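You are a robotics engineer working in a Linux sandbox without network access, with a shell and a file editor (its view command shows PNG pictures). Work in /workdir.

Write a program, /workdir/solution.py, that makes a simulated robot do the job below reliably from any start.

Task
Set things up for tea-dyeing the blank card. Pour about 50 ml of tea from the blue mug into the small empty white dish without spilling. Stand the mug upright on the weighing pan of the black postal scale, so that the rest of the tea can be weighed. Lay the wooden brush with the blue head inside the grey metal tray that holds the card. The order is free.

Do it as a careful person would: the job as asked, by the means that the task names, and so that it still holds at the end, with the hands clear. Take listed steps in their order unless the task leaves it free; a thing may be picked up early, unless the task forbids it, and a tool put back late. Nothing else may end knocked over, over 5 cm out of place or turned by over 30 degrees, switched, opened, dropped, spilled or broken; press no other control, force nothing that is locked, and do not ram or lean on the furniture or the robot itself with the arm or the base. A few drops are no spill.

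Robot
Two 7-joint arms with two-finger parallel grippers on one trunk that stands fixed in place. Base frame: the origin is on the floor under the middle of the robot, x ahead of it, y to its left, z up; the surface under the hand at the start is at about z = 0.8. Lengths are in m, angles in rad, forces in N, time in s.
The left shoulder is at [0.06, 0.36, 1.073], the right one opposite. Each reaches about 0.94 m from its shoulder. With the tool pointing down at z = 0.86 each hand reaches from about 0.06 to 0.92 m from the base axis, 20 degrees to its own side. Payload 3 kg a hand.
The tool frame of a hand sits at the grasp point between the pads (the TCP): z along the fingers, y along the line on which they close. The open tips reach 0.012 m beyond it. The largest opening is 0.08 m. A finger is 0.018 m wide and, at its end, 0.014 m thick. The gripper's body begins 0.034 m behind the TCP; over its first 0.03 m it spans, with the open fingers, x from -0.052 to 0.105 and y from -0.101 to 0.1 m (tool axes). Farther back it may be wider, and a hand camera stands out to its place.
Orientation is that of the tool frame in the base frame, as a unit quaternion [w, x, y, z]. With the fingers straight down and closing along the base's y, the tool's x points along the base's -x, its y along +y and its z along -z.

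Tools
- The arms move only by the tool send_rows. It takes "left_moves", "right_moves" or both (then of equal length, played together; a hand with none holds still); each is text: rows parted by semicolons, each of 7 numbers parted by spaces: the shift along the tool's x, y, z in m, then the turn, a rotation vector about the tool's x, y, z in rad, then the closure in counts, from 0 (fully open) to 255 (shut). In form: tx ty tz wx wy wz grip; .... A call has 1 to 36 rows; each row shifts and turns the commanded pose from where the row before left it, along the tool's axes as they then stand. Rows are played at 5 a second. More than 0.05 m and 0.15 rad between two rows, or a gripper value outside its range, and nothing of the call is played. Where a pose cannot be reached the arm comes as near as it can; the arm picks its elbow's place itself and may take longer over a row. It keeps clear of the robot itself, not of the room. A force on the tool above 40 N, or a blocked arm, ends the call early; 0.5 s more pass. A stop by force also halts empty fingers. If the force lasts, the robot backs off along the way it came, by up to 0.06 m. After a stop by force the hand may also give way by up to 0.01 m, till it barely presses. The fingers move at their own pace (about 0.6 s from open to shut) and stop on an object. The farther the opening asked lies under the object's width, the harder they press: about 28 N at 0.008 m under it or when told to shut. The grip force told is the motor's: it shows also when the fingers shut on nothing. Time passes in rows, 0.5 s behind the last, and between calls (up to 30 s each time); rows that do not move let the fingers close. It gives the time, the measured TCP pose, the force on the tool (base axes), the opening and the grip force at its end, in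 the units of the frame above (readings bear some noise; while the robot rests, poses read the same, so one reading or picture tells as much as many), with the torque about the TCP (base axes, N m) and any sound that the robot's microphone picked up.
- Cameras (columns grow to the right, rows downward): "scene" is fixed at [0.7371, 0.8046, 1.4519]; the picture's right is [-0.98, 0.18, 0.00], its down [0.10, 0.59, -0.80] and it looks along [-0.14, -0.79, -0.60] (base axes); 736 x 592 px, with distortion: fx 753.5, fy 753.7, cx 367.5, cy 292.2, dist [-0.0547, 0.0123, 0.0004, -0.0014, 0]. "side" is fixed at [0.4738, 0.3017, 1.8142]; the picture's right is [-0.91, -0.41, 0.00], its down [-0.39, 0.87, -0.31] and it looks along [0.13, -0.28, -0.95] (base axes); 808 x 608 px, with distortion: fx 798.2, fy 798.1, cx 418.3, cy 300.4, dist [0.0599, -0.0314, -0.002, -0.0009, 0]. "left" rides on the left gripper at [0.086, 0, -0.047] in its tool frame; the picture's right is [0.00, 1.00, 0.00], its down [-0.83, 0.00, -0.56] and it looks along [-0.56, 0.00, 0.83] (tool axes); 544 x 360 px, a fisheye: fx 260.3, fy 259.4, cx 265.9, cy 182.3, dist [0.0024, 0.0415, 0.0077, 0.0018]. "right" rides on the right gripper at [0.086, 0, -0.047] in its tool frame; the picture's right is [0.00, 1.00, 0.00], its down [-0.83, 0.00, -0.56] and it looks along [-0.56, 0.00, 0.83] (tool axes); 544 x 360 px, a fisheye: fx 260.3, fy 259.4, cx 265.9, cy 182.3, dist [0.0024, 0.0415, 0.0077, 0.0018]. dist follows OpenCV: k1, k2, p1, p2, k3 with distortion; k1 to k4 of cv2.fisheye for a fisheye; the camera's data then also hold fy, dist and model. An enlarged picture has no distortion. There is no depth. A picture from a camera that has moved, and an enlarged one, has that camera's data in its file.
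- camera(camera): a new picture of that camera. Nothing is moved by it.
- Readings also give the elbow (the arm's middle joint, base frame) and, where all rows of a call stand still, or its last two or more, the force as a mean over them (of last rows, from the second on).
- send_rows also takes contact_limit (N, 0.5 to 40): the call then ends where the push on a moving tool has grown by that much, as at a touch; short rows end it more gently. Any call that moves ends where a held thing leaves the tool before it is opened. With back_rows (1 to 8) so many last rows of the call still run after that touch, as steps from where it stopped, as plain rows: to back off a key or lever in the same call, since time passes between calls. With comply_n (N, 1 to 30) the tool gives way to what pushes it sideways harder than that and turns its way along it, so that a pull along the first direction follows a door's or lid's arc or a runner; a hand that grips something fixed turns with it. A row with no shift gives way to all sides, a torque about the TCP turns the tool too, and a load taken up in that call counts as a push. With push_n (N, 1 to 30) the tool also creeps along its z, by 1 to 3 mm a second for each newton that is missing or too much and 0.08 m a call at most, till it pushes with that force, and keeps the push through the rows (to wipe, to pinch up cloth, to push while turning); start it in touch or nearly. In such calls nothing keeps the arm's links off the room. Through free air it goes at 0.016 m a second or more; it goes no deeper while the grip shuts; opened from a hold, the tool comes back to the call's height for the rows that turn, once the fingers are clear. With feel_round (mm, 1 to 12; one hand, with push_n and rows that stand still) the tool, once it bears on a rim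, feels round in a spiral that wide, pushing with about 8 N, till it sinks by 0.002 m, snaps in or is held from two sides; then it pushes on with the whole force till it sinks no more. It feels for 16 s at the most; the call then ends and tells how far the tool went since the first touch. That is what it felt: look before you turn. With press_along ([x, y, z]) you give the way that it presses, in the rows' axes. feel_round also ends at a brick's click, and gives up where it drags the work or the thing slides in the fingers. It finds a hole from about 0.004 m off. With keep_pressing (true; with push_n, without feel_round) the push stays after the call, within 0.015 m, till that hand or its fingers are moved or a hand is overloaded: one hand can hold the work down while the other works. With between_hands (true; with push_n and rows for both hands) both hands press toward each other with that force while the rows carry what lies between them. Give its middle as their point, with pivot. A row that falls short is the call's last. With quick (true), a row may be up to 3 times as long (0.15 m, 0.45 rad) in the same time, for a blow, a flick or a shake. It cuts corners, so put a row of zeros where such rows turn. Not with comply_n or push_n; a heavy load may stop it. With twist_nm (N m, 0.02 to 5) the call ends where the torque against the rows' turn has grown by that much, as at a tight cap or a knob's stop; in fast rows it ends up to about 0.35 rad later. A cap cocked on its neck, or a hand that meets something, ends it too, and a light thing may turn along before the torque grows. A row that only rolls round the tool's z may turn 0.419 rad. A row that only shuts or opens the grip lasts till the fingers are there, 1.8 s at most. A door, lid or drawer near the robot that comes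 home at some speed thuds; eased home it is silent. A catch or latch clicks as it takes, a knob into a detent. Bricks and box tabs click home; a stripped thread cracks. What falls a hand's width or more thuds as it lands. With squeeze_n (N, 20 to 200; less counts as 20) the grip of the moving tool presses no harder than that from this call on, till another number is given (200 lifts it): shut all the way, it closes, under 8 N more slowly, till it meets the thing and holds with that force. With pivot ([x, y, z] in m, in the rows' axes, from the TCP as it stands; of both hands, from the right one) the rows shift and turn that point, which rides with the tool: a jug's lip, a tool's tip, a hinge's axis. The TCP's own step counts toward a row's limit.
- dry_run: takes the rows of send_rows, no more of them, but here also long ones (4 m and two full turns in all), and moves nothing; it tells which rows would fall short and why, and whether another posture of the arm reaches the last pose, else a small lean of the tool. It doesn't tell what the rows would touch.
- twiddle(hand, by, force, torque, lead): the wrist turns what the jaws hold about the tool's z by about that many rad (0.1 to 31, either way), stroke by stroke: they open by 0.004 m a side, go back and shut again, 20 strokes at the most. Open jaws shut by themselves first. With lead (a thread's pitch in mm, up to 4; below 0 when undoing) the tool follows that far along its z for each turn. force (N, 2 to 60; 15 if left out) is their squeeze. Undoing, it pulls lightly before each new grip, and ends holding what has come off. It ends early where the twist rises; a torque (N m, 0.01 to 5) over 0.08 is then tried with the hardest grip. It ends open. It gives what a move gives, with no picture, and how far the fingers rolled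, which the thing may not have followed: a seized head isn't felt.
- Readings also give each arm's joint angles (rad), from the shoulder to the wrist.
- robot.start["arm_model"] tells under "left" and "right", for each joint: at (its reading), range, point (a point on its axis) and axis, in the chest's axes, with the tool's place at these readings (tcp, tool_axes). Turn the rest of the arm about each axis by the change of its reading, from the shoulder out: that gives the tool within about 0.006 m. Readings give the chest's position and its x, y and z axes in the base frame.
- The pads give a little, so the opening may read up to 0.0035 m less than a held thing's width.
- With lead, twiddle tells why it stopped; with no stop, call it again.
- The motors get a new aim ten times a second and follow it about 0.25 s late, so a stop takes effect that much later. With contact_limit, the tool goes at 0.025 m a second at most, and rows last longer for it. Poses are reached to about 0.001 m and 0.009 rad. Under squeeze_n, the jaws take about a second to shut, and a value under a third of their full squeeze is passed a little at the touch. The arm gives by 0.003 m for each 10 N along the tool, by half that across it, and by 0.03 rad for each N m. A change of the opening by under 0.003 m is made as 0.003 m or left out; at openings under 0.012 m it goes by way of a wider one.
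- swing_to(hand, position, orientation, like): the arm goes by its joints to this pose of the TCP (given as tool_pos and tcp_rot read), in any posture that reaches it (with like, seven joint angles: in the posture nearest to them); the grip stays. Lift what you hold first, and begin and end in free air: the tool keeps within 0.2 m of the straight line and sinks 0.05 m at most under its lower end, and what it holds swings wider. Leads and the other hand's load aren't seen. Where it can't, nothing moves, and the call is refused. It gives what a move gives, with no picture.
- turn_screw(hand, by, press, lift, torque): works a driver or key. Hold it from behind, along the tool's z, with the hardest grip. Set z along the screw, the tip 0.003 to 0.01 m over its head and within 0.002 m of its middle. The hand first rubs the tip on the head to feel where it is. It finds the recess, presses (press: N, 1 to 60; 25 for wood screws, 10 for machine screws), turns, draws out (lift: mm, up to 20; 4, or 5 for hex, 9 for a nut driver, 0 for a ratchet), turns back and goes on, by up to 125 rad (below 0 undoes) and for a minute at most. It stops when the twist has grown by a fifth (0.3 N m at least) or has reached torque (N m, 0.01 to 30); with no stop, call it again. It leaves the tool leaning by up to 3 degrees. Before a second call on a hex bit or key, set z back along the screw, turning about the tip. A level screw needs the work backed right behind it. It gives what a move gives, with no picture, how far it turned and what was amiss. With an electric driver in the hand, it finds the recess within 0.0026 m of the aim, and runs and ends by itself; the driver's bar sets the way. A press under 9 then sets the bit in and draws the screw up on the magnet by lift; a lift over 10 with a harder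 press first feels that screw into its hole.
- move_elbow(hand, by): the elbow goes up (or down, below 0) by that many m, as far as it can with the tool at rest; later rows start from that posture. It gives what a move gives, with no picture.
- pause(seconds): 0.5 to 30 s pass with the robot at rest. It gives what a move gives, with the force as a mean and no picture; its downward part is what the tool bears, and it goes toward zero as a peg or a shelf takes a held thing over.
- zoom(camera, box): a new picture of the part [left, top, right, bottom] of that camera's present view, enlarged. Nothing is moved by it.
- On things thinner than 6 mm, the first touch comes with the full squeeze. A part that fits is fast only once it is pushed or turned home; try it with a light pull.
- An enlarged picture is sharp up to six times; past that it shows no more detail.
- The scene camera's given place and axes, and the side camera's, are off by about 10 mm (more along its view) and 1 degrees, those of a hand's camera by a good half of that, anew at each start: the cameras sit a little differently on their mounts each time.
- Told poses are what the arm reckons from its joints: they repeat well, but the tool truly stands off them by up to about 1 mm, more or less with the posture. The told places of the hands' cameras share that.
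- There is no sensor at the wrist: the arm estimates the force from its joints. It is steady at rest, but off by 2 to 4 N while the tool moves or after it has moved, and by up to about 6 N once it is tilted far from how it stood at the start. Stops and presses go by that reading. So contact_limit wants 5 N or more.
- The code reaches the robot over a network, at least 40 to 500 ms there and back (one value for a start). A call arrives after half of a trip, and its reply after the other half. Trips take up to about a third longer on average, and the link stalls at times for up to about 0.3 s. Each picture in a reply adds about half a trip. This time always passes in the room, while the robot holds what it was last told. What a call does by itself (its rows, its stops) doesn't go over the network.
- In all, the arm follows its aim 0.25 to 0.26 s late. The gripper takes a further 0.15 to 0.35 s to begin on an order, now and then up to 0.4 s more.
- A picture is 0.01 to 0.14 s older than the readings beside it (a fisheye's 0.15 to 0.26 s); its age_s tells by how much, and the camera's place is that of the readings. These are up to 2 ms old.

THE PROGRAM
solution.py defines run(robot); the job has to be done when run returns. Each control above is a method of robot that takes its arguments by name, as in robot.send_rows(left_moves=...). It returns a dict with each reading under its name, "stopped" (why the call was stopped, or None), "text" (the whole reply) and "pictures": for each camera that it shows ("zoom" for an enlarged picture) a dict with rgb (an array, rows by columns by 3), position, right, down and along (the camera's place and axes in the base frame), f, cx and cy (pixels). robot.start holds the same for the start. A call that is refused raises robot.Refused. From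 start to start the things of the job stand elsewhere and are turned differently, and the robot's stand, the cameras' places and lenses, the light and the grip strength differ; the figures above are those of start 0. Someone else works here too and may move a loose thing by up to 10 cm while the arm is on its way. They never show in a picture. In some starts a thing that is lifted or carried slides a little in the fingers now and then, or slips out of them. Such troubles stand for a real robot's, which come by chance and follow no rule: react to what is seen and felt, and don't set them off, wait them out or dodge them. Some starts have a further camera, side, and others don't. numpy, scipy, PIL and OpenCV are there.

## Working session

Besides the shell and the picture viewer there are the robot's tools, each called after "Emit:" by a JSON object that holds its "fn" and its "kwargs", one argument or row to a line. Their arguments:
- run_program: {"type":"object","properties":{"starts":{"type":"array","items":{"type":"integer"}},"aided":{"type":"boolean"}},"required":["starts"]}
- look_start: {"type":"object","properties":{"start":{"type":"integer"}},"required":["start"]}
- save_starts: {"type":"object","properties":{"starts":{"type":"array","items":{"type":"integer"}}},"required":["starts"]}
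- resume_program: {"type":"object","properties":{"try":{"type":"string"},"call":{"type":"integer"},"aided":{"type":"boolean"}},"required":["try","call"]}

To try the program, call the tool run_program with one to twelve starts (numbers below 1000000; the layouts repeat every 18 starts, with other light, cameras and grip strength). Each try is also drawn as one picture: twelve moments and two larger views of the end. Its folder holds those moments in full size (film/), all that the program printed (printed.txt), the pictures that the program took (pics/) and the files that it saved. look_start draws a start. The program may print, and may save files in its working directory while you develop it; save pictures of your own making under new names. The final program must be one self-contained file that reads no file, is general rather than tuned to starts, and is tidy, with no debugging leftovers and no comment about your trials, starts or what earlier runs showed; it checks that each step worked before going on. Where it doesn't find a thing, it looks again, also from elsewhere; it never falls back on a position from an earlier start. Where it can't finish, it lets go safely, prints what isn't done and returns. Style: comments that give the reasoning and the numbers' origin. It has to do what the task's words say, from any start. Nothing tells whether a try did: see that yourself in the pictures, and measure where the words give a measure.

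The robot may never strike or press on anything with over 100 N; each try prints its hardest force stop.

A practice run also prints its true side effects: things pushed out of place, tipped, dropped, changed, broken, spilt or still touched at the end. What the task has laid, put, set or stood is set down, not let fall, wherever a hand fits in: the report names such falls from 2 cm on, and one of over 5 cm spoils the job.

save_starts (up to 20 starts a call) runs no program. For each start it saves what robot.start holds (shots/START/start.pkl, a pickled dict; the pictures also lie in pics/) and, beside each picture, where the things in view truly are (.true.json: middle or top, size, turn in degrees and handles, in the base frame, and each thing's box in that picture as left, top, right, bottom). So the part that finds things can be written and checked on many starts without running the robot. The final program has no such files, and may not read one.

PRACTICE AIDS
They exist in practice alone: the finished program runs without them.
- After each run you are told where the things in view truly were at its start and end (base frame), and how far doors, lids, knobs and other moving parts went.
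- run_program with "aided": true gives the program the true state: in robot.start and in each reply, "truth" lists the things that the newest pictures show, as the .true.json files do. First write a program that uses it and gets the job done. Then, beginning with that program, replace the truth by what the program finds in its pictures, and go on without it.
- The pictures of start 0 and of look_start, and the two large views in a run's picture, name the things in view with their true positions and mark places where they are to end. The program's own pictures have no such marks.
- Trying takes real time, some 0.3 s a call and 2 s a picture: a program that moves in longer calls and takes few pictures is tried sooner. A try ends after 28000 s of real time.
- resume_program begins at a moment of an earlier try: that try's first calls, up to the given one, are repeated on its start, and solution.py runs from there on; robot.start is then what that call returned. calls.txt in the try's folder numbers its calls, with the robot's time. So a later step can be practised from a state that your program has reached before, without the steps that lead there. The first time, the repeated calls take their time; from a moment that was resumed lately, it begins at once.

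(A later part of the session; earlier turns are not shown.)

```bash
cd /workdir/runs; cat > ../dev/dl.sh <<'E'
#!/bin/bash
# dl.sh RUN : brush logs after the drop
for d in /workdir/runs/$1_*; do echo == $d; sed -n '/DROP/,$p' $d/log.txt | grep -v "^leg\|^stopped\|hangs\|^wall\|^again tray\|^left_\|^there" | sed 's/array//' | cut -c1-${3:-130} | head -${2:-24}; done
E
chmod +x ../dev/dl.sh; ../dev/dl.sh 037 24 170
```

```text
== /workdir/runs/037_start10
DROP -0.04
lay [ 0.5552 -0.1561  0.8482] 0.0 [-0.1, -1.4, 0.0]
laid [ 0.5858 -0.1464  0.808 ] -156 -0.0652
again brush (([ 0.5815, -0.1477,  0.808 ]), -156, 1.7)
space [ 0.5762 -0.1483  0.8165] -155 ends [16.  1.]
TRUE {'name': 'paste brush', 'centre': [0.575, -0.147, 0.815], 'size': [0.206, 0.036, 0.011], 'yaw': -155.0, 'tilt': 5, 'foot_top_z': [0.801, 0.83], 'handles': [[0.61, -0
grasp right 0.71 [ 0.571 -0.151  0.821] yaw 25 pitch 0.08 0.042 along 0.005
shows wood 24 1.0
shows blue 20 1.0
touch [ 0.0005 -0.0009 -0.0036] 0.006 [-0.8, -0.2, 0.0]
shut 0.0202
  lies [-7.   1.5  0. ] 2.0 0.11
lay [ 0.5178 -0.1836  0.8151] 0.0202 [-0.1, 0.3, -1.6]
space [ 0.5214 -0.1787  0.8091] -120 ends [0. 2.]
TRUE {'name': 'paste brush', 'centre': [0.52, -0.18, 0.808], 'size': [0.206, 0.036, 0.011], 'yaw': -120.0, 'tilt': 0, 'foot_top_z': [0.802, 0.814], 'handles': [[0.539, -0
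laid [ 0.5214 -0.1787  0.8091] -120 0.0067
== /workdir/runs/037_start16
DROP -0.002
lay [ 0.6912 -0.0702  0.8489] 0.0 [-0.7, 0.4, 0.8]
laid [ 0.7046 -0.0731  0.808 ] 160 -0.1087
again brush (([ 0.6986, -0.0699,  0.808 ]), 159, 1.66)
space [ 0.6935 -0.071   0.8174] 157 ends [19.  0.]
TRUE {'name': 'paste brush', 'centre': [0.692, -0.071, 0.818], 'size': [0.206, 0.036, 0.011], 'yaw': 158.0, 'tilt': 6, 'foot_top_z': [0.802, 0.835], 'handles': [[0.728, -
grasp right 0.78 [ 0.73  -0.086  0.826] yaw -23 pitch 0.09 0.042 along -0.04
shows wood 24 1.0
shows blue 0 None
touch [ 0.0001 -0.0001 -0.005 ] 0.006 [0.0, -1.0, 2.2]
shut 0.0162
  lies [0. 1. 0.] 1.0 -0.0
lay [ 0.6226 -0.0213  0.8146] 0.0162 [-2.6, 0.7, 0.9]
TRUE {'name': 'paste brush', 'centre': [0.605, -0.058, 0.808], 'size': [0.206, 0.036, 0.011], 'yaw': -116.0, 'tilt': 0, 'foot_top_z': [0.802, 0.814], 'handles': [[0.622, 
laid [ 0.6072 -0.0565  0.808 ] -116 0.0208
== /workdir/runs/037_start4
DROP 0.016
lay [ 0.6625 -0.1973  0.85  ] 0.0 [0.3, 0.4, 0.1]
laid [ 0.6693 -0.1956  0.808 ] -100 -0.0536
again brush (([ 0.669 , -0.1964,  0.808 ]), -103, 1.89)
space [ 0.665  -0.1965  0.8138] -107 ends [ 0. 11.]
TRUE {'name': 'paste brush', 'centre': [0.664, -0.195, 0.815], 'size': [0.206, 0.036, 0.011], 'yaw': -106.0, 'tilt': 9, 'foot_top_z': [0.797, 0.833], 'handles': [[0.675, 
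grasp right 4.14 [ 0.685 -0.129  0.817] yaw -86 pitch 0.45 0.05 along -0.07
shows wood 23 1.0
shows blue 0 None
touch [ 0.     -0.0004  0.0113] 0.006 [0.8, -1.0, 0.9]
detour [0.016 0.021 0.02  0.024]
laid [ 0.6688 -0.1936  0.808 ] -101 -0.0556
again brush (([ 0.6687, -0.1957,  0.808 ]), -103, 1.88)
space [ 0.6664 -0.1948  0.8118] -107 ends [0. 8.]
TRUE {'name': 'paste brush', 'centre': [0.664, -0.193, 0.815], 'size': [0.206, 0.036, 0.011], 'yaw': -107.0, 'tilt': 9, 'foot_top_z': [0.797, 0.833], 'handles': [[0.675, 
grasp right 3.45 [ 0.687 -0.128  0.816] yaw -87 pitch 0.43 0.05 along -0.07
shows wood 22 1.0
shows blue 0 None
touch [-0.0002  0.0002  0.0123] 0.006 [1.3, -0.7, 1.9]
detour [0.015 0.019 0.019 0.023]
laid [ 0.6693 -0.1936  0.808 ] -100 -0.0557
again brush (([ 0.669 , -0.1947,  0.808 ]), -103, 1.88)
space [ 0.6657 -0.1946  0.8129] -107 ends [ 0. 10.]
TRUE {'name': 'paste brush', 'centre': [0.664, -0.193, 0.815], 'size': [0.206, 0.036, 0.011], 'yaw': -107.0, 'tilt': 9, 'foot_top_z': [0.797, 0.833], 'handles': [[0.675, 
== /workdir/runs/037_start7
DROP -0.001
lay [ 0.6615 -0.0836  0.8512] 0.0 [-0.5, -0.2, -0.4]
laid [ 0.681 -0.097  0.808] 121 -0.0712
again brush (([ 0.6754, -0.0938,  0.808 ]), 120, 1.69)
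space [ 0.6686 -0.0952  0.8189] 116 ends [22.  0.]
TRUE {'name': 'paste brush', 'centre': [0.667, -0.096, 0.818], 'size': [0.206, 0.036, 0.011], 'yaw': 117.0, 'tilt': 7, 'foot_top_z': [0.802, 0.835], 'handles': [[0.684, -
grasp right 1.0 [ 0.699 -0.157  0.831] yaw -64 pitch 0.1 0.042 along -0.07
shows wood 19 1.0
shows blue 0 None
touch [-0.      0.0002 -0.0022] 0.0023 [0.5, -0.9, 0.1]
shut 0.0168
  lies [-9.  -0.5  0. ] 0.5 0.19
lay [ 0.7023 -0.1231  0.8483] 0.0 [-0.5, 0.1, 0.0]
laid [ 0.6566 -0.0898  0.808 ] 150 -0.0787
again brush (([ 0.6515, -0.087 ,  0.808 ]), 150, 1.69)
space [ 0.6473 -0.0882  0.8156] 147 ends [15.  0.]
TRUE {'name': 'paste brush', 'centre': [0.644, -0.088, 0.816], 'size': [0.206, 0.036, 0.011], 'yaw': 148.0, 'tilt': 5, 'foot_top_z': [0.802, 0.831], 'handles': [[0.677, -
grasp right 0.82 [ 0.626 -0.075  0.818] yaw -33 pitch 0.07 0.042 along 0.025
shows wood 24 1.0
shows blue 24 1.0
touch [ 0.0001  0.     -0.003 ] 0.006 [-0.3, 0.1, 4.6]
shut 0.023
  lies [-9.  -0.5  0. ] -0.5 0.06
lay [ 0.5684 -0.0266  0.8147] 0.022 [0.0, 1.0, 0.3]
== /workdir/runs/037_start8
DROP -0.015
lay [ 0.6894 -0.1433  0.8487] 0.0 [-0.1, 0.4, -1.8]
laid [ 0.6566 -0.1347  0.808 ] 166 -0.0224
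again brush (([ 0.6567, -0.1309,  0.808 ]), 166, 1.77)
space [ 0.6491 -0.1321  0.82  ] 166 ends [12. 12.]
TRUE {'name': 'paste brush', 'centre': [0.646, -0.133, 0.819], 'size': [0.206, 0.036, 0.011], 'yaw': 166.0, 'tilt': 0, 'foot_top_z': [0.813, 0.825], 'handles': [[0.683, -
grasp right 1.02 [ 0.664 -0.136  0.825] yaw -14 pitch 0.0 0.042 along -0.015
shows wood 24 1.0
shows blue 11 1.0
touch [-0.0002 -0.0008  0.0032] -0.003 [-0.1, 0.9, 0.1]
shut 0.0158
  lies [ 1.  -0.5  0. ] 0.5 0.21
lay [ 0.6935 -0.0687  0.8167] 0.0158 [-0.5, 0.7, -0.1]
TRUE {'name': 'paste brush', 'centre': [0.677, -0.063, 0.808], 'size': [0.206, 0.036, 0.011], 'yaw': 159.0, 'tilt': 0, 'foot_top_z': [0.802, 0.814], 'handles': [[0.713, -
laid [ 0.6838 -0.0635  0.808 ] 158 0.0139
```

```bash
cd /workdir/dev; ls; cat build.sh; wc -l src/*; cp -r src src_v5
```

```text
base0.py
build.sh
cal1.py
common.py
disp.py
dl.sh
e1.py
e2.py
e3.py
e4.py
e5.py
e6.py
e7.py
ed.py
exp
fake.py
g1.py
hand.png
lg.sh
lib.py
m.png
m2.png
mont.py
montr.py
scene0.png
scene1.png
scene2.png
sim1.py
sm.py
src
src_v1
src_v2
src_v3
src_v4
t1.py
t10.py
t11.py
t12.py
t13.py
t14.py
t15.py
t16.py
t17.pkl
t17.py
t18.py
t19.py
t2.py
t20.py
t21.py
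t22.py
t23.py
t24.py
t3.py
t4.py
t5.py
t6.py
t7.py
t8.py
t9.py
t_find.py
top.png
x.sh
#!/bin/bash
# build.sh [final] [extra python line]
cd /workdir/dev/src
if [ "$1" = final ]; then cat [a-y]_*.py | grep -v '#DEV' > /workdir/solution.py
else cat [a-z]_*.py > /workdir/solution.py; echo "$1" >> /workdir/solution.py; fi
python3 -m pyflakes /workdir/solution.py 2>/dev/null; python3 -c "import ast;ast.parse(open('/workdir/solution.py').read())"; wc -l /workdir/solution.py
   64 src/a_head.py
  134 src/b_view.py
   65 src/c_cal.py
  337 src/d_find.py
  172 src/e_close.py
  160 src/f_arm.py
  294 src/g_room.py
  318 src/h_mug.py
  276 src/i_brush.py
   24 src/j_run.py
   37 src/z_dev.py
 1881 total
```

```bash
cd /workdir/dev; cat src/i_brush.py
```

```text
# ------------------------------------------------------------------ the brush

TRAY_FLOOR = 0.002
HANDLE_WIDTH = 0.02
# The brush in its own frame: origin on top of its middle, x toward the head.
BRUSH = np.vstack([box_points((BRUSH_TAIL, -HANDLE_WIDTH / 2, -BRUSH_THICKNESS), (BRUSH_NECK, HANDLE_WIDTH / 2, 0.0), 0.03),
                   box_points((BRUSH_NECK, -BRUSH_WIDTH / 2, -BRUSH_THICKNESS), (BRUSH_TIP, BRUSH_WIDTH / 2, 0.003), 0.03)])
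# The brush can tip between the pads, and a low end would drag the tray along by its rim. So it is
# carried as if it hung 0.009 m lower than it does.
SAGGING_BRUSH = BRUSH - 0.009 * UP


class BrushJob:
    """Lays the brush in the tray, taking it by the handle and carrying it low."""

    def __init__(self, room):
        self.room = room
        self.arm = None
        self.view = None        # the last picture of the held brush

    def room_in_tray(self, lying):
        """The least distance from the brush to the outside of the tray's rim."""
        return -self.room.tray.beside(placed(lying, BRUSH)).max()

    def how_it_lies(self, arm, view):
        """The pose of the brush that this view has just shown.

        After a slip it may rest on something, such as the tray's rim. Where that could be, a second
        view from beside the first tells how high it lies.
        """
        room, brush = self.room, self.room.brush
        if self.room_in_tray(brush.pose()) > 0.012 or room.clearance(placed(brush.pose(), BRUSH), brush) > 0.006:
            return brush.pose()
        body, options = np.vstack([HAND, finger_points(arm.width)]), []
        for aside in (-0.12, 0.12, -0.08, 0.08):
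            pose = frame(aside * heading(brush.yaw + np.pi / 2)) @ arm.pose
            cost = (pose[0, 3] - 10 * abs(aside) + penalty(arm.spare_reach(pose), 0.005, 0.03)
                    + penalty(room.clearance(placed(pose, body)), 0.012, 0.035))
            options.append((cost, arm, [pose]))
        best = room.cheapest(options)
        if best is None or not room.travel(arm, best[2][0]):
            return brush.pose()
        second = arm.look()
        survey = Survey([second], brush)
        again = find_brush(survey, room.on_counter(survey, brush))
        if again is None or level_distance(again.place, brush.place) > 0.035:
            return brush.pose()
        lying = brush_in_space((view, second), (brush, again))
        print("space", np.round(lying[:3, 3], 4), round(np.degrees(bearing(lying[:3, 0]))), "ends", np.round((placed(lying, [(BRUSH_TAIL, 0, 0), (BRUSH_TIP, 0, 0)])[:, 2] - 0.808) * 1000))  #DEV
        brush.place, brush.yaw, brush.top = lying[:3, 3].copy(), bearing(lying[:3, 0]), placed(lying, BRUSH)[:, 2].max()
        return lying

    def laying_options(self, arm, held):
        """Ways to lay the brush, as (cost, arm, tool pose). Aslant, it has the most room all round."""
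        tray, options, tool = self.room.tray, [], np.linalg.inv(held)
        middle = (*tray.place[:2], COUNTER_Z + TRAY_FLOOR + BRUSH_THICKNESS)
        for yaw in tray.yaw + np.radians([half + skew for half in (0, 180) for skew in (-35, -25, -12, 0, 12, 25, 35)]):
            lying = level_pose(middle, yaw)
            pose = lying @ tool
            cost = (penalty(self.room_in_tray(lying), 0.012, 0.024) + 0.3 * abs(tool_yaw(pose))
                    + penalty(np.radians(88) - abs(tool_yaw(pose)), 0.0, 0.3) + penalty(arm.spare_reach(pose), 0.01, 0.03))
            if np.isfinite(cost):
                cost += penalty(self.room.clearance(placed(pose, HAND), self.room.brush), 0.003, 0.015)
            options.append((cost, arm, [pose]))
        return options

    def plan_grasp(self, lying):
        """The arm, its tool pose and opening, and the brush's pose in the tool once the fingers shut; or None.

        Where the wall or the reach forbids gripping square across the handle, the fingers come
        down a little askew and swing the brush into line as they shut.
        """
        room, brush, options = self.room, self.room.brush, []
        in_tray = room.tray.beside(brush.place) < 0
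        head = Thing(placed(lying, [(BRUSH_NECK + BRUSH_TIP) / 2, 0, 0]), brush.yaw, (BRUSH_HEAD, BRUSH_WIDTH))
        for arm, flip, along, pitch in itertools.product(
                room.arms, (0.0, np.pi), (0.025, 0.005, -0.015, -0.04, -0.07), (0.0, 0.1, 0.2, 0.3, 0.4)):
            # The fingertips' lowest corner is level with the handle's underside.
            tcp = (along, 0.0, 0.0125 * np.cos(pitch) + 0.009 * np.sin(pitch) - BRUSH_THICKNESS)
            laying = None
            for skew in np.radians([0, -10, 10, -20, 20]):
                grasp = lying @ tool_pose(tcp, flip + skew, pitch)
                cost = (level_distance(arm.pose[:3, 3], brush.place) + abs(skew) + 0.5 * pitch + 3 * abs(along + 0.01)
                        + 0.1 * abs(tool_yaw(grasp)) + penalty(np.radians(88) - abs(tool_yaw(grasp)), 0.0, 0.3)
                        + penalty(arm.spare_reach(raised(grasp, 0.08)), 0.003, 0.02))
                if not np.isfinite(cost):
                    continue
                held = np.linalg.inv(tool_pose(tcp, flip, pitch))
                laying = laying or least_costly(self.laying_options(arm, held))
                opening = 0.022 + (HANDLE_WIDTH + 0.018 * abs(np.sin(skew))) / np.cos(skew)
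                hand, fingers = placed(grasp, HAND), placed(grasp, finger_points(opening))
                cost += laying[0] + penalty(room.clearance(hand, brush), 0.003, 0.02)
                cost += penalty(head.gaps(fingers).min(), 0.005, 0.008) + penalty(hand[:, 2].min() - COUNTER_Z, 0.008, 0.012)
                if np.isfinite(cost):
                    # Both fingers are outside the tray, above its rim, or inside it.
                    inside = -0.006 - room.tray.beside(fingers).max()
                    cost += penalty(max(room.clearance(fingers, brush), inside), -0.002, 0.008)
                    if skew and not in_tray:
                        cost += penalty(room.clearance(placed(grasp @ held, BRUSH), brush), 0.002, 0.01)
                options.append((cost, arm, [raised(grasp, 0.08), grasp, *laying[2]], opening, held))
        best = room.cheapest(options)
        if best is None:
            return None
        print("grasp", best[1].name, round(best[0], 2), np.round(best[2][1][:3, 3], 3), "yaw", round(np.degrees(tool_yaw(best[2][1]))), "pitch", round(np.arccos(min(1, -best[2][1][2, 2])), 2), round(best[3], 3), "along", np.round(np.linalg.inv(best[4])[0, 3], 3))  #DEV
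        return best[1], best[2][1], best[3], best[4]

    def plan_slide(self, lying):
        """A shift that takes the brush to where a hand has room round it, and the arm and tool pose for that."""
        room, brush, options = self.room, self.room.brush, []
        points = placed(lying, BRUSH)
        square = tool_pose(brush.place, wrap(2 * brush.yaw) / 2, 0.0)
        hand = placed(square, np.vstack([HAND, finger_points(0.045)]))
        least = min(room.clearance(points, brush), 0.006) - 0.002

        def worth(shift):
            way = room.clearance(points + np.linspace(0, shift, 6)[:, None], brush).min()
            on_top = points[:, 0].min() + shift[0] > room.wall - COUNTER_DEPTH + 0.03
            return way > least and on_top, min(room.clearance(hand + shift, brush), 0.015) - 0.1 * np.linalg.norm(shift)

        shift = max((far * heading(angle) for far in (0.03, 0.06, 0.09) for angle in np.radians(np.arange(0, 360, 20))),
                    key=worth)
        # The fingers slip more easily on the head, but its side stands further off a wall.
        spots = {(along, 0.0, 0.0): 3 * abs(along) for along in (-0.07, -0.035, 0.0, 0.025)}
        spots.update({(0.052, aside, 0.003): 1.5 for aside in (-0.01, 0.01)})
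        for arm, spot, yaw, pitch in itertools.product(room.arms, spots, np.radians(np.arange(-80, 81, 20)),
                                                       (0.1, 0.25, 0.4, 0.55)):
            # The fingertips bear with their lower edge, which is 0.009 m off the middle.
            touch = tool_pose(placed(lying, spot), yaw, pitch) @ frame((-0.009, 0.0, -0.0125))
            poses = np.array([touch, frame(shift / 2) @ touch, frame(shift) @ touch])
            cost = (pitch + 0.2 * abs(yaw) + spots[spot] + penalty(arm.spare_reach(poses).min(), 0.005, 0.03)
                    + penalty(room.clearance(placed(poses, HAND), brush).min(), 0.001, 0.02))
            options.append((cost, arm, [raised(touch, 0.04), *poses]))
        best = room.cheapest(options) if worth(shift)[0] else None
        if best is None:
            raise Trouble("neither hand can take hold of the brush")
        print("slide", best[1].name, round(best[0], 2), np.round(shift, 3), np.round(best[2][1][:3, 3], 3), "yaw", round(np.degrees(tool_yaw(best[2][1]))), "pitch", round(np.arccos(min(1, -best[2][1][2, 2])), 2))  #DEV
        return shift, best[1], best[2][1]

    def slide_clear(self, lying):
        """Draw the brush away from what hems it in, under the shut fingertips."""
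        shift, arm, touch = self.plan_slide(lying)
        arm.grip = SHUT
        if (self.room.travel(arm, raised(touch, 0.04)) and arm.go(raised(touch, 0.008), contact_limit=8.0)
                and arm.feel_down(0.015)):
            # The arm's give makes 5 to 10 N of 0.0035 m; the rubber pads then hold better than the counter.
            pressed = raised(arm.pose, -0.0035)
            arm.play([pressed, pressed] + glide(pressed, frame(shift) @ pressed, 0.04), contact_limit=22.0)
            print("slid", np.round(arm.pose[:3, 3] - touch[:3, 3], 4), arm.last[arm.name + "_wrist_force"])  #DEV
            self.room.brush.place += shift
        arm.go(raised(arm.pose, 0.05), speed=0.1)
        arm.set_grip(OPEN)

    def in_fingers(self):
        return 0.007 < self.arm.width < 0.028

    def holding(self):
        """Whether the brush is still in the fingers. If it has tipped between them, that is noted in its shape."""
        arm = self.arm
        if self.in_fingers():
            self.view = arm.look()
            seen = held_brush(self.view, arm.load_pose(), arm.pose[:3, 3], True)
            arm.shape = [placed(np.linalg.inv(arm.load_pose()) @ seen, BRUSH), SAGGING_BRUSH]
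            print("  hangs", arm.last["t"], np.round(DEVOPT["fit"][0][:3] * 1000), np.round(np.degrees(DEVOPT["fit"][0][4:])), round(DEVOPT["fit"][1], 2), round((arm.shape[0][:, 2].min() + BRUSH_THICKNESS) * 1000), arm.width)  #DEV
        return self.in_fingers()

    def straddle(self, grasp, opening):
        """Lower the open fingers beside the handle. False if they meet something too high up.

        The handle is only 0.007 m thick, so the fingertips feel for the top that it lies on. Where
        it lies higher they stop a little under it, and above the tray's rim if that is between them.
        """
        arm, tray, reach = self.arm, self.room.tray, opening / 2 + 0.014
        tips = placed(grasp, box_points((-0.009, -reach, 0.0125), (0.009, reach, 0.0125), 0.01))
        across_rim = tray.beside(tips).min() < 0 and tray.beside(tips).max() > -0.004
        further = min(0.006, tips[:, 2].min() - tray.top - 0.001) if across_rim else 0.006
        if arm.go(raised(grasp, 0.008), contact_limit=8.0) and arm.feel_down(0.008 + further):
            arm.go(raised(arm.pose, 0.001))
        print("touch", np.round(arm.pose[:3, 3] - grasp[:3, 3], 4), round(further, 4), arm.last[arm.name + "_wrist_force"])  #DEV
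        return arm.pose[2, 3] < grasp[2, 3] + 0.006

    def pick_up(self):
        """True once the brush is in the hand, a little above where it lay."""
        room = self.room
        nearest = min(room.arms, key=lambda one: level_distance(one.shoulder, room.brush.place))
        view = room.find_again(nearest, "brush", 0.19)
        if view is None:
            return False
        lying = self.how_it_lies(nearest, view)
        plan = self.plan_grasp(lying)
        if plan is None:
            self.slide_clear(lying)
            return False
        arm, grasp, opening, held = plan
        self.arm, arm.grip = arm, grip_for(opening)
        if not room.travel(arm, raised(grasp, 0.04)):
            return False
        if not (shows_brush(arm.look(), lying) or "brush" in room.hard_to_see):
            room.look_for_missed(arm, "brush", 0.19)
            return False
        if self.straddle(grasp, opening):
            arm.set_grip(SHUT)
            print("shut", arm.width)  #DEV
            if self.in_fingers():
                arm.take(held_brush(arm.look(), arm.pose @ held, arm.pose[:3, 3], False), [SAGGING_BRUSH], BRUSH_LEG)
                print("  lies", np.round(DEVOPT["fit"][0][:3] * 1000, 1), np.round(np.degrees(DEVOPT["fit"][0][5]), 1), round(DEVOPT["fit"][1], 2))  #DEV
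                room.brush = None
                return arm.go(raised(arm.pose, CARRY_GAP), speed=0.05) and self.in_fingers()
        arm.set_grip(grip_for(opening))
        arm.go(raised(grasp, 0.08))
        arm.set_grip(OPEN)
        return False

    def take_to_tray(self):
        """Carry the brush to over the tray. False if it has to be put down elsewhere first."""
        room, arm = self.room, self.arm
        best = room.cheapest(self.laying_options(arm, arm.held))
        if best is None or not room.carry(arm, best[2][0] @ arm.held, self.holding):
            return False
        if still_there(self.view, room.tray) or "tray" in room.hard_to_see:
            return True
        self.let_go(room.tray)
        room.look_for_missed(arm, "tray", 0.27)
        return False

    def lay_down(self):
        """Feel for what lies under the brush, and let go."""
        room, arm = self.room, self.arm
        if self.in_fingers():
            arm.feel_down(0.07)
        print("lay", np.round(arm.pose[:3, 3], 4), arm.width, arm.last[arm.name + "_wrist_force"])  #DEV
        lying, arm.held = arm.load_pose(), None
        room.brush = Thing((*lying[:2, 3], COUNTER_Z + BRUSH_THICKNESS), bearing(lying[:3, 0]), (BRUSH_LENGTH, BRUSH_WIDTH))
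        # Off the card by a hair first, or the opening fingers would drag it.
        arm.go(raised(arm.pose, 0.001))
        arm.set_grip(grip_for(0.035))
        arm.go(raised(arm.pose, 0.06), speed=0.1)
        arm.set_grip(OPEN)

    def let_go(self, missed=None):
        if self.arm is not None and self.arm.held is not None:
            self.room.carry_aside(self.arm, self.holding, missed)
            self.lay_down()

    def look_into_tray(self):
        room = self.room
        view, brush = room.find_again(self.arm, "tray", 0.27), None
        if view is not None:
            survey = Survey([view], room.brush)
            brush = find_brush(survey, room.on_counter(survey))
        if brush is None:
            room.survey("brush", "tray")
        else:
            room.brush = brush
            if not self.undone():
                self.how_it_lies(self.arm, view)
        print("laid", np.round(room.brush.place, 4), round(np.degrees(room.brush.yaw)), round(self.room_in_tray(room.brush.pose()), 4))  #DEV

    def undone(self):
        """What is left to do, by what was last seen. The tray's rim is 0.002 m thick."""
        room = self.room
        laid = room.brush and room.tray and self.room_in_tray(room.brush.pose()) > 0.002
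        return [] if laid else ["the brush is not in the tray"]

    def do(self):
        room = self.room
        if room.brush is None or room.tray is None:
            room.survey("brush", "tray")
        for _ in range(8):
            if self.arm is not None and room.tray.beside(room.brush.place) < BRUSH_LENGTH / 2:
                self.look_into_tray()
                if not self.undone():
                    return
            if self.pick_up() and self.take_to_tray():
                self.lay_down()
            self.let_go()
```

```bash
cd /workdir/dev; cat src/a_head.py src/b_view.py src/c_cal.py src/j_run.py src/z_dev.py
```

```text
"""Set things up for tea-dyeing: pour 50 ml of tea, weigh the mug, lay the brush in the tray."""
import functools
import itertools

import cv2
import numpy as np
from scipy import ndimage
from scipy.optimize import least_squares
from scipy.spatial.transform import Rotation

UP = np.array([0.0, 0.0, 1.0])


def turn(rotvec):
    return Rotation.from_rotvec(rotvec).as_matrix()


def heading(angle):
    """The level unit vector(s) at an angle from the base's x."""
    angle = np.asarray(angle, float)
    return np.stack([np.cos(angle), np.sin(angle), np.zeros_like(angle)], -1)


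def wrap(angle):
    return (angle + np.pi) % (2 * np.pi) - np.pi


def unit(vectors):
    return vectors / np.maximum(np.linalg.norm(vectors, axis=-1, keepdims=True), 1e-12)


def frame(position, rotation=np.eye(3)):
    """A pose as a 4 by 4 matrix; many positions or rotations give many poses."""
    pose = np.zeros(np.broadcast_shapes(np.shape(position)[:-1], np.shape(rotation)[:-2]) + (4, 4))
    pose[..., :3, :3], pose[..., :3, 3], pose[..., 3, 3] = rotation, position, 1.0
    return pose


def level_pose(position, yaw):
    return frame(position, np.stack([heading(yaw), heading(yaw + np.pi / 2), 0 * heading(yaw) + UP], -1))


def placed(pose, points):
    """Points given in a pose's frame, in the frame around it; for many poses, a cloud for each."""
    shift = pose[..., None, :3, 3] if pose.ndim > 2 else pose[:3, 3]
    return np.asarray(points) @ np.swapaxes(pose[..., :3, :3], -1, -2) + shift


def raised(pose, height):
    return frame(height * UP) @ pose


def bearing(vector):
    return np.arctan2(vector[1], vector[0])


def level_distance(first, second):
    return np.linalg.norm(np.subtract(first, second)[..., :2], axis=-1)


class Trouble(Exception):
    """A step that can't be finished."""


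# ------------------------------------------------------------------ pictures

class View:
    """A camera's picture. `hiding` lists clouds of points that block the sight. For a hand's
    camera, `mount` is its shift and turn off its told place, and `opening` that of the fingers."""

    def __init__(self, picture, hiding=(), mount=np.zeros(6), opening=None):
        self.picture, self.hiding, self.mount, self.opening = picture, hiding, mount, opening
        self.rgb = np.asarray(picture["rgb"], np.float32)
        axes = np.array([picture["right"], picture["down"], picture["along"]], float).T
        axes = Rotation.from_matrix(axes).as_matrix()
        self.position = np.array(picture["position"], float) + axes @ mount[:3]
        self.axes = axes @ turn(mount[3:])
        self.focal = np.array([picture["f"], picture.get("fy", picture["f"])], float)
        self.centre = np.array([picture["cx"], picture["cy"]], float)
        self.fisheye = picture.get("model") == "fisheye"

    def pixels(self, points):
        local = (np.asarray(points, float) - self.position) @ self.axes
        if self.fisheye:
            across = np.hypot(local[..., 0], local[..., 1]) + 1e-12
            angle = np.arctan2(across, local[..., 2])
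            bent = angle * np.polyval([*self.picture["dist"][3::-1], 1.0], angle ** 2)
            flat = local[..., :2] * (bent / across)[..., None]
        else:
            flat = local[..., :2] / np.maximum(local[..., 2:], 1e-4)
        return flat * self.focal + self.centre

    def shows(self, pixels, margin=2):
        rows, columns = self.rgb.shape[:2]
        return ((pixels >= margin) & (pixels <= np.array([columns, rows]) - 1 - margin)).all(-1)

    def zoom(self, robot, camera, place, radius):
        """An enlarged picture of what lies within `radius` of a place; None if that is out of view."""
        middle = self.pixels(place)
        half = self.focal[0] * radius / np.linalg.norm(place - self.position)
        box = np.clip([middle - half, middle + half], 0, self.rgb.shape[1::-1]).astype(int)
        if np.ptp(box, axis=0).min() < half:
            return None
        picture = robot.zoom(camera=camera, box=box.ravel().tolist())["pictures"]["zoom"]
        return View(picture, self.hiding, self.mount, self.opening)

    def shadow(self, clouds):
        """An image that is 1 where the convex hulls of these clouds of points cover it."""
        covered = np.zeros(self.rgb.shape[:2], np.float32)
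        for points in clouds:
            corners = np.clip(np.rint(self.pixels(points)), -5000, 5000).astype(np.int32)
            cv2.fillConvexPoly(covered, cv2.convexHull(corners), 1.0)
        return covered

    def brightness(self):
        """Log brightness: a step in it means the same in shade and in full light."""
        return np.log(self.rgb.mean(-1) + 12.0)

    def balanced(self):
        """The picture with the light's colour cast taken out."""
        rgb = cv2.GaussianBlur(self.rgb, (0, 0), 0.6)
        logs = np.log(rgb + 8.0)
        level = logs.mean(-1)
        # The room is white and grey for the most part; burnt-out pixels no longer show the cast.
        plain = (level > np.percentile(level, 40)) & (self.rgb.max(-1) < 250) & (np.ptp(logs, axis=-1) < 0.4)
        cast = np.median((logs - level[..., None])[plain], 0) if plain.any() else 0.0
        return np.exp(logs - cast) - 8.0

    def blueness(self):
        return self.balanced[..., 2] - self.balanced[..., 0]

    def colours(self):
        """Images that are 1 where a pixel has that colour, by the ratios of red, green and blue."""
        red, green, blue = np.moveaxis(np.log(self.balanced + 8.0), -1, 0)
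        masks = {"blue": (blue - red > 0.33) & (green - red > 0.0) & (blue - green > 0.15),
                 "wood": (red - blue > 0.5) & (red - green > 0.15) & (green - blue > 0.2),
                 "purple": (blue - green > 0.35) & (red - green > 0.15),
                 "green": (green - red > 0.25) & (green - blue > 0.2),
                 "red": (red - green > 0.5) & (np.abs(green - blue) < 0.25)}
        return {name: mask.astype(np.float32) for name, mask in masks.items()}


def sample(image, pixels):
    """The image's values at an array of pixel places (of any shape)."""
    at = [pixels[..., 1], pixels[..., 0]]
    if image.ndim == 2:
        return ndimage.map_coordinates(image, at, order=1, mode="nearest")
    return np.stack([sample(image[..., k], pixels) for k in range(image.shape[2])], -1)


def outline_in_picture(view, outline):
    """An outline is (points, tangents, outward). Gives its pixels and outward unit normals."""
    points, tangents, outward = outline
    pixels = view.pixels(points)
    along = unit(view.pixels(points + 1e-4 * tangents) - pixels)
    normals = np.stack([along[..., 1], -along[..., 0]], -1)
    side = ((view.pixels(points + 1e-4 * outward) - pixels) * normals).sum(-1)
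    return pixels, normals * np.where(side < 0, -1.0, 1.0)[..., None]


def fit_outline(view, image, model, start, spread, reaches, floor, polarity=1):
    """Fit model(parameters) -> outline to the edges of an image.

    Each round looks `reach` pixels to either side of every outline point for the steepest step
    (rising outward with polarity 1, of either sign with 0) and solves for the parameters, which
    are held near `start` within `spread`. Gives them, and for each point whether it lies on a
    step of at least `floor` a pixel.
    """
    start, spread = np.array(start, float), np.array(spread, float)
    found = start.copy()
    for reach in reaches:
        pixels, normals = outline_in_picture(view, model(found))
        offsets = np.arange(-reach - 1, reach + 1.01, 0.5)
        profile = sample(image, pixels[:, None] + offsets[:, None] * normals[:, None])
        slope = np.gradient(profile, 0.5, axis=1)
        slope = np.abs(slope) if polarity == 0 else polarity * slope
        slope = ndimage.gaussian_filter1d(slope, 1.0, axis=1, mode="nearest")
        best = slope[:, 1:-1].argmax(1) + 1
        before, peak, after = (slope[np.arange(len(best)), best + k] for k in (-1, 0, 1))
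        fraction = np.clip(0.5 * (after - before) / np.maximum(2 * peak - before - after, 1e-9), -1, 1)
        edges = pixels + (offsets[best] + 0.5 * fraction)[:, None] * normals
        usable = (peak > floor) & view.shows(edges)

        def misfit(scaled):
            return ((view.pixels(model(start + scaled * spread)[0]) - edges) * normals).sum(-1)

        def residuals(scaled, width=max(0.5, reach / 4)):
            # Cauchy weighting of the edges alone: stray edges count little, the prior in full.
            off = misfit(scaled)[usable]
            return np.r_[np.sign(off) * 2 * width * np.sqrt(np.log1p((off / width) ** 2)), scaled]

        scaled = least_squares(residuals, (found - start) / spread, max_nfev=15).x
        found = start + scaled * spread
    return found, usable & (np.abs(misfit(scaled)) < max(1.0, reaches[-1] / 2))


# ------------------------------------------------------------------ the hand's own camera

# The camera's told axes (columns: right, down, along) and place in the tool frame.
CAMERA_AXES = np.array([[0.0, -0.8269, -0.5624], [1.0, 0.0, 0.0], [0.0, -0.5624, 0.8269]])
CAMERA_PLACE = np.array([0.0857, 0.0, -0.0478])
# The black pad of a fully open finger, as a box in the tool frame (measured in its pictures).
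PAD_X, PAD_INNER, PAD_OUTER, PAD_TOP, PAD_END = 0.0092, 0.0401, 0.0485, -0.005, 0.009


def pad_outline():
    """The edges of both pads that the camera sees against something lighter."""
    x, inner, outer, top, end = PAD_X, PAD_INNER, PAD_OUTER, PAD_TOP, PAD_END
    edges = [((x, outer, top + 0.002), (x, outer, end - 0.002), (0, 1, 0)),
             ((x, inner + 0.001, end), (x, outer - 0.0015, end), (0, 0, 1)),
             ((-x, inner + 0.001, top), (-x, outer - 0.002, top), (0, 0, -1)),
             ((-x, inner, top + 0.001), (-x, inner, top + 0.005), (0, -1, 0)),
             ((0.003 - x, outer, top), (x - 0.003, outer, top), (0, 1, 0))]
    rows = [np.array([point, unit(np.subtract(last, first)), outward]) * (1, side, 1)
            for side in (1, -1) for first, last, outward in edges
            for point in np.linspace(first, last, 6)]
    return tuple(np.stack(rows, 1))


def measure_mount(picture):
    """How the camera sits off its told place, from where it sees the open fingers' pads.

    The told place is off by up to 15 mm. Tied to the pads, whatever lies near the fingers is
    measured to about a millimetre. Gives the mount and the share of the pads' edges found.
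    """
    view = View({**picture, "position": np.zeros(3), "right": (1, 0, 0), "down": (0, 1, 0),
                 "along": (0, 0, 1)})
    points, tangents, outward = pad_outline()

    def model(mount):
        axes = CAMERA_AXES @ turn(mount[3:])
        return (points - CAMERA_PLACE - CAMERA_AXES @ mount[:3]) @ axes, tangents @ axes, outward @ axes

    image = cv2.GaussianBlur(view.brightness(), (0, 0), 0.7)
    across, along = np.arange(-0.012, 0.0121, 0.001), np.arange(-0.020, 0.0201, 0.002)
    shifts = np.stack(np.meshgrid(across, across, along), -1).reshape(-1, 3)
    normals = outline_in_picture(view, model(np.zeros(6)))[1]
    pixels = view.pixels(model(np.zeros(6))[0] - shifts[:, None])
    step = sample(image, pixels + 2.5 * normals) - sample(image, pixels - 2.5 * normals)
    start = np.r_[shifts[np.clip(step, -0.5, 0.7).mean(1).argmax()], np.zeros(3)]
    mount, on_edge = fit_outline(view, image, model, start, [0.005] * 6, (4, 2, 2), 0.05)
    return mount, on_edge.mean()


def in_sight(view, points):
    """Which points a camera sees, past its own hand and whatever else hides them."""
    pixels = view.pixels(points)
    seen = view.shows(pixels)
    if view.hiding:
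        seen &= sample(cv2.dilate(view.shadow(view.hiding), np.ones((9, 9))), pixels) < 0.5
    if view.opening is None:
        return seen
    sight = unit((np.asarray(points) - view.position) @ view.axes)
    in_tool = sight @ CAMERA_AXES.T
    # Where the line of sight crosses the plane of the fingers.
    crossing = CAMERA_PLACE + in_tool * (CAMERA_PLACE[0] / np.maximum(-in_tool[..., :1], 1e-6))
    y, z = np.abs(crossing[..., 1]), crossing[..., 2]
    hidden = (z < -0.022) | ((z < 0.020) & (y > view.opening / 2 - 0.012) & (y < view.opening / 2 + 0.045))
    return seen & (sight[..., 2] > 0.38) & ~hidden


def run(robot):
    def attempt(step, *arguments):
        try:
            step(*arguments)
        except (Trouble, robot.Refused) as trouble:
            print("Trouble:", trouble)

    np.set_printoptions(suppress=True, linewidth=200, legacy="1.25")  #DEV
    room = Room(robot)
    jobs = left = [TeaJob(room), BrushJob(room)]
    jobs = left = [job for job in jobs if type(job).__name__ not in DEVOPT.get("skip", "")]  #DEV
    for _ in range(3):
        for job in left:
            attempt(job.do)
            attempt(job.let_go)
        # Someone else works here too, so all is looked over at the end, and put right if need be.
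        attempt(room.survey, "mug", "scale", "brush", "tray")
        left = [job for job in jobs if job.undone()]
        if not left:
            break
    for arm in room.arms:
        attempt(room.rest, arm)
    for job in left:
        print("Not done:", "; ".join(job.undone()))
DEVOPT = {}
TRUTH = {}
def report(room, seen):
    def f(t): return None if t is None else '(%.3f %.3f %.0f)' % (*t.place[:2], np.degrees(t.yaw))
    print('wall %.3f' % room.wall, *[n + ' ' + str(f(seen.get(n))) for n in ('scale', 'tray', 'dish', 'mug', 'brush')], [k + f(b) for k, l in room.bystanders.items() for b in l[:1]])
def dev_display(job):
    if not DEVOPT.get('display'): return
    arm, room = job.arm, job.room
    d = room.scale.place + SCALE_DISPLAY * heading(room.scale.yaw)
    view = room.look_at(arm, (d + room.dish.place) / 2 + [0.05, 0, 0], 0.25)
    ims = []
    for c, hx, hy, r in ((d, 0.018, 0.04, 0.05), (room.dish.place - 0.025 * UP, 0.11, 0.11, 0.15)):
        z = arm.zoom(view, c, r)
        P = c + np.stack(np.meshgrid(np.linspace(hx, -hx, int(200 * hx / hy)), np.linspace(hy, -hy, 200), [0.0], indexing='ij'), -1)[:, :, 0]
        im = sample(z.rgb, z.pixels(P))
        ims.append(np.clip(im / np.percentile(im, 90) * 220, 0, 255).astype(np.uint8))
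    for az, col in zip(DEVOPT.get('marks', ()), ((255, 0, 0), (0, 160, 0))):
        u = -heading(az)[1::-1]
        cv2.line(ims[1], tuple((100 - 92 * u).astype(int).tolist()), tuple((100 - 100 * u).astype(int).tolist()), col, 2)
    job.shown = getattr(job, 'shown', 0) + 1
    cv2.imwrite('display%d.png' % job.shown, np.vstack(ims)[..., ::-1])
import pickle as _pk
_count = [0]
def _record(f):
    def g(view, *args, **kw):
        if DEVOPT.get('record'):
            _count[0] += 1
            v = {k: x for k, x in view.__dict__.items() if k not in ('rgb', 'balanced', 'colours')}
            a = [('Thing', dict(x.__dict__)) if isinstance(x, Thing) else x for x in args]
            _pk.dump((v, a), open('rec%02d_%s.pkl' % (_count[0], f.__name__), 'wb'))
        return f(view, *args, **kw)
    return g
fit_mug, fit_rim, confirm_dish, tea_depth, still_there, shows_brush, held_brush = map(_record, (fit_mug, fit_rim, confirm_dish, tea_depth, still_there, shows_brush, held_brush))
import builtins as _b
def print(*a, **k):
    with open('log.txt', 'a') as f: _b.print(*a, file=f)
    if a and str(a[0]).startswith(('Not done', 'Trouble', 'About')): _b.print(*a)
```

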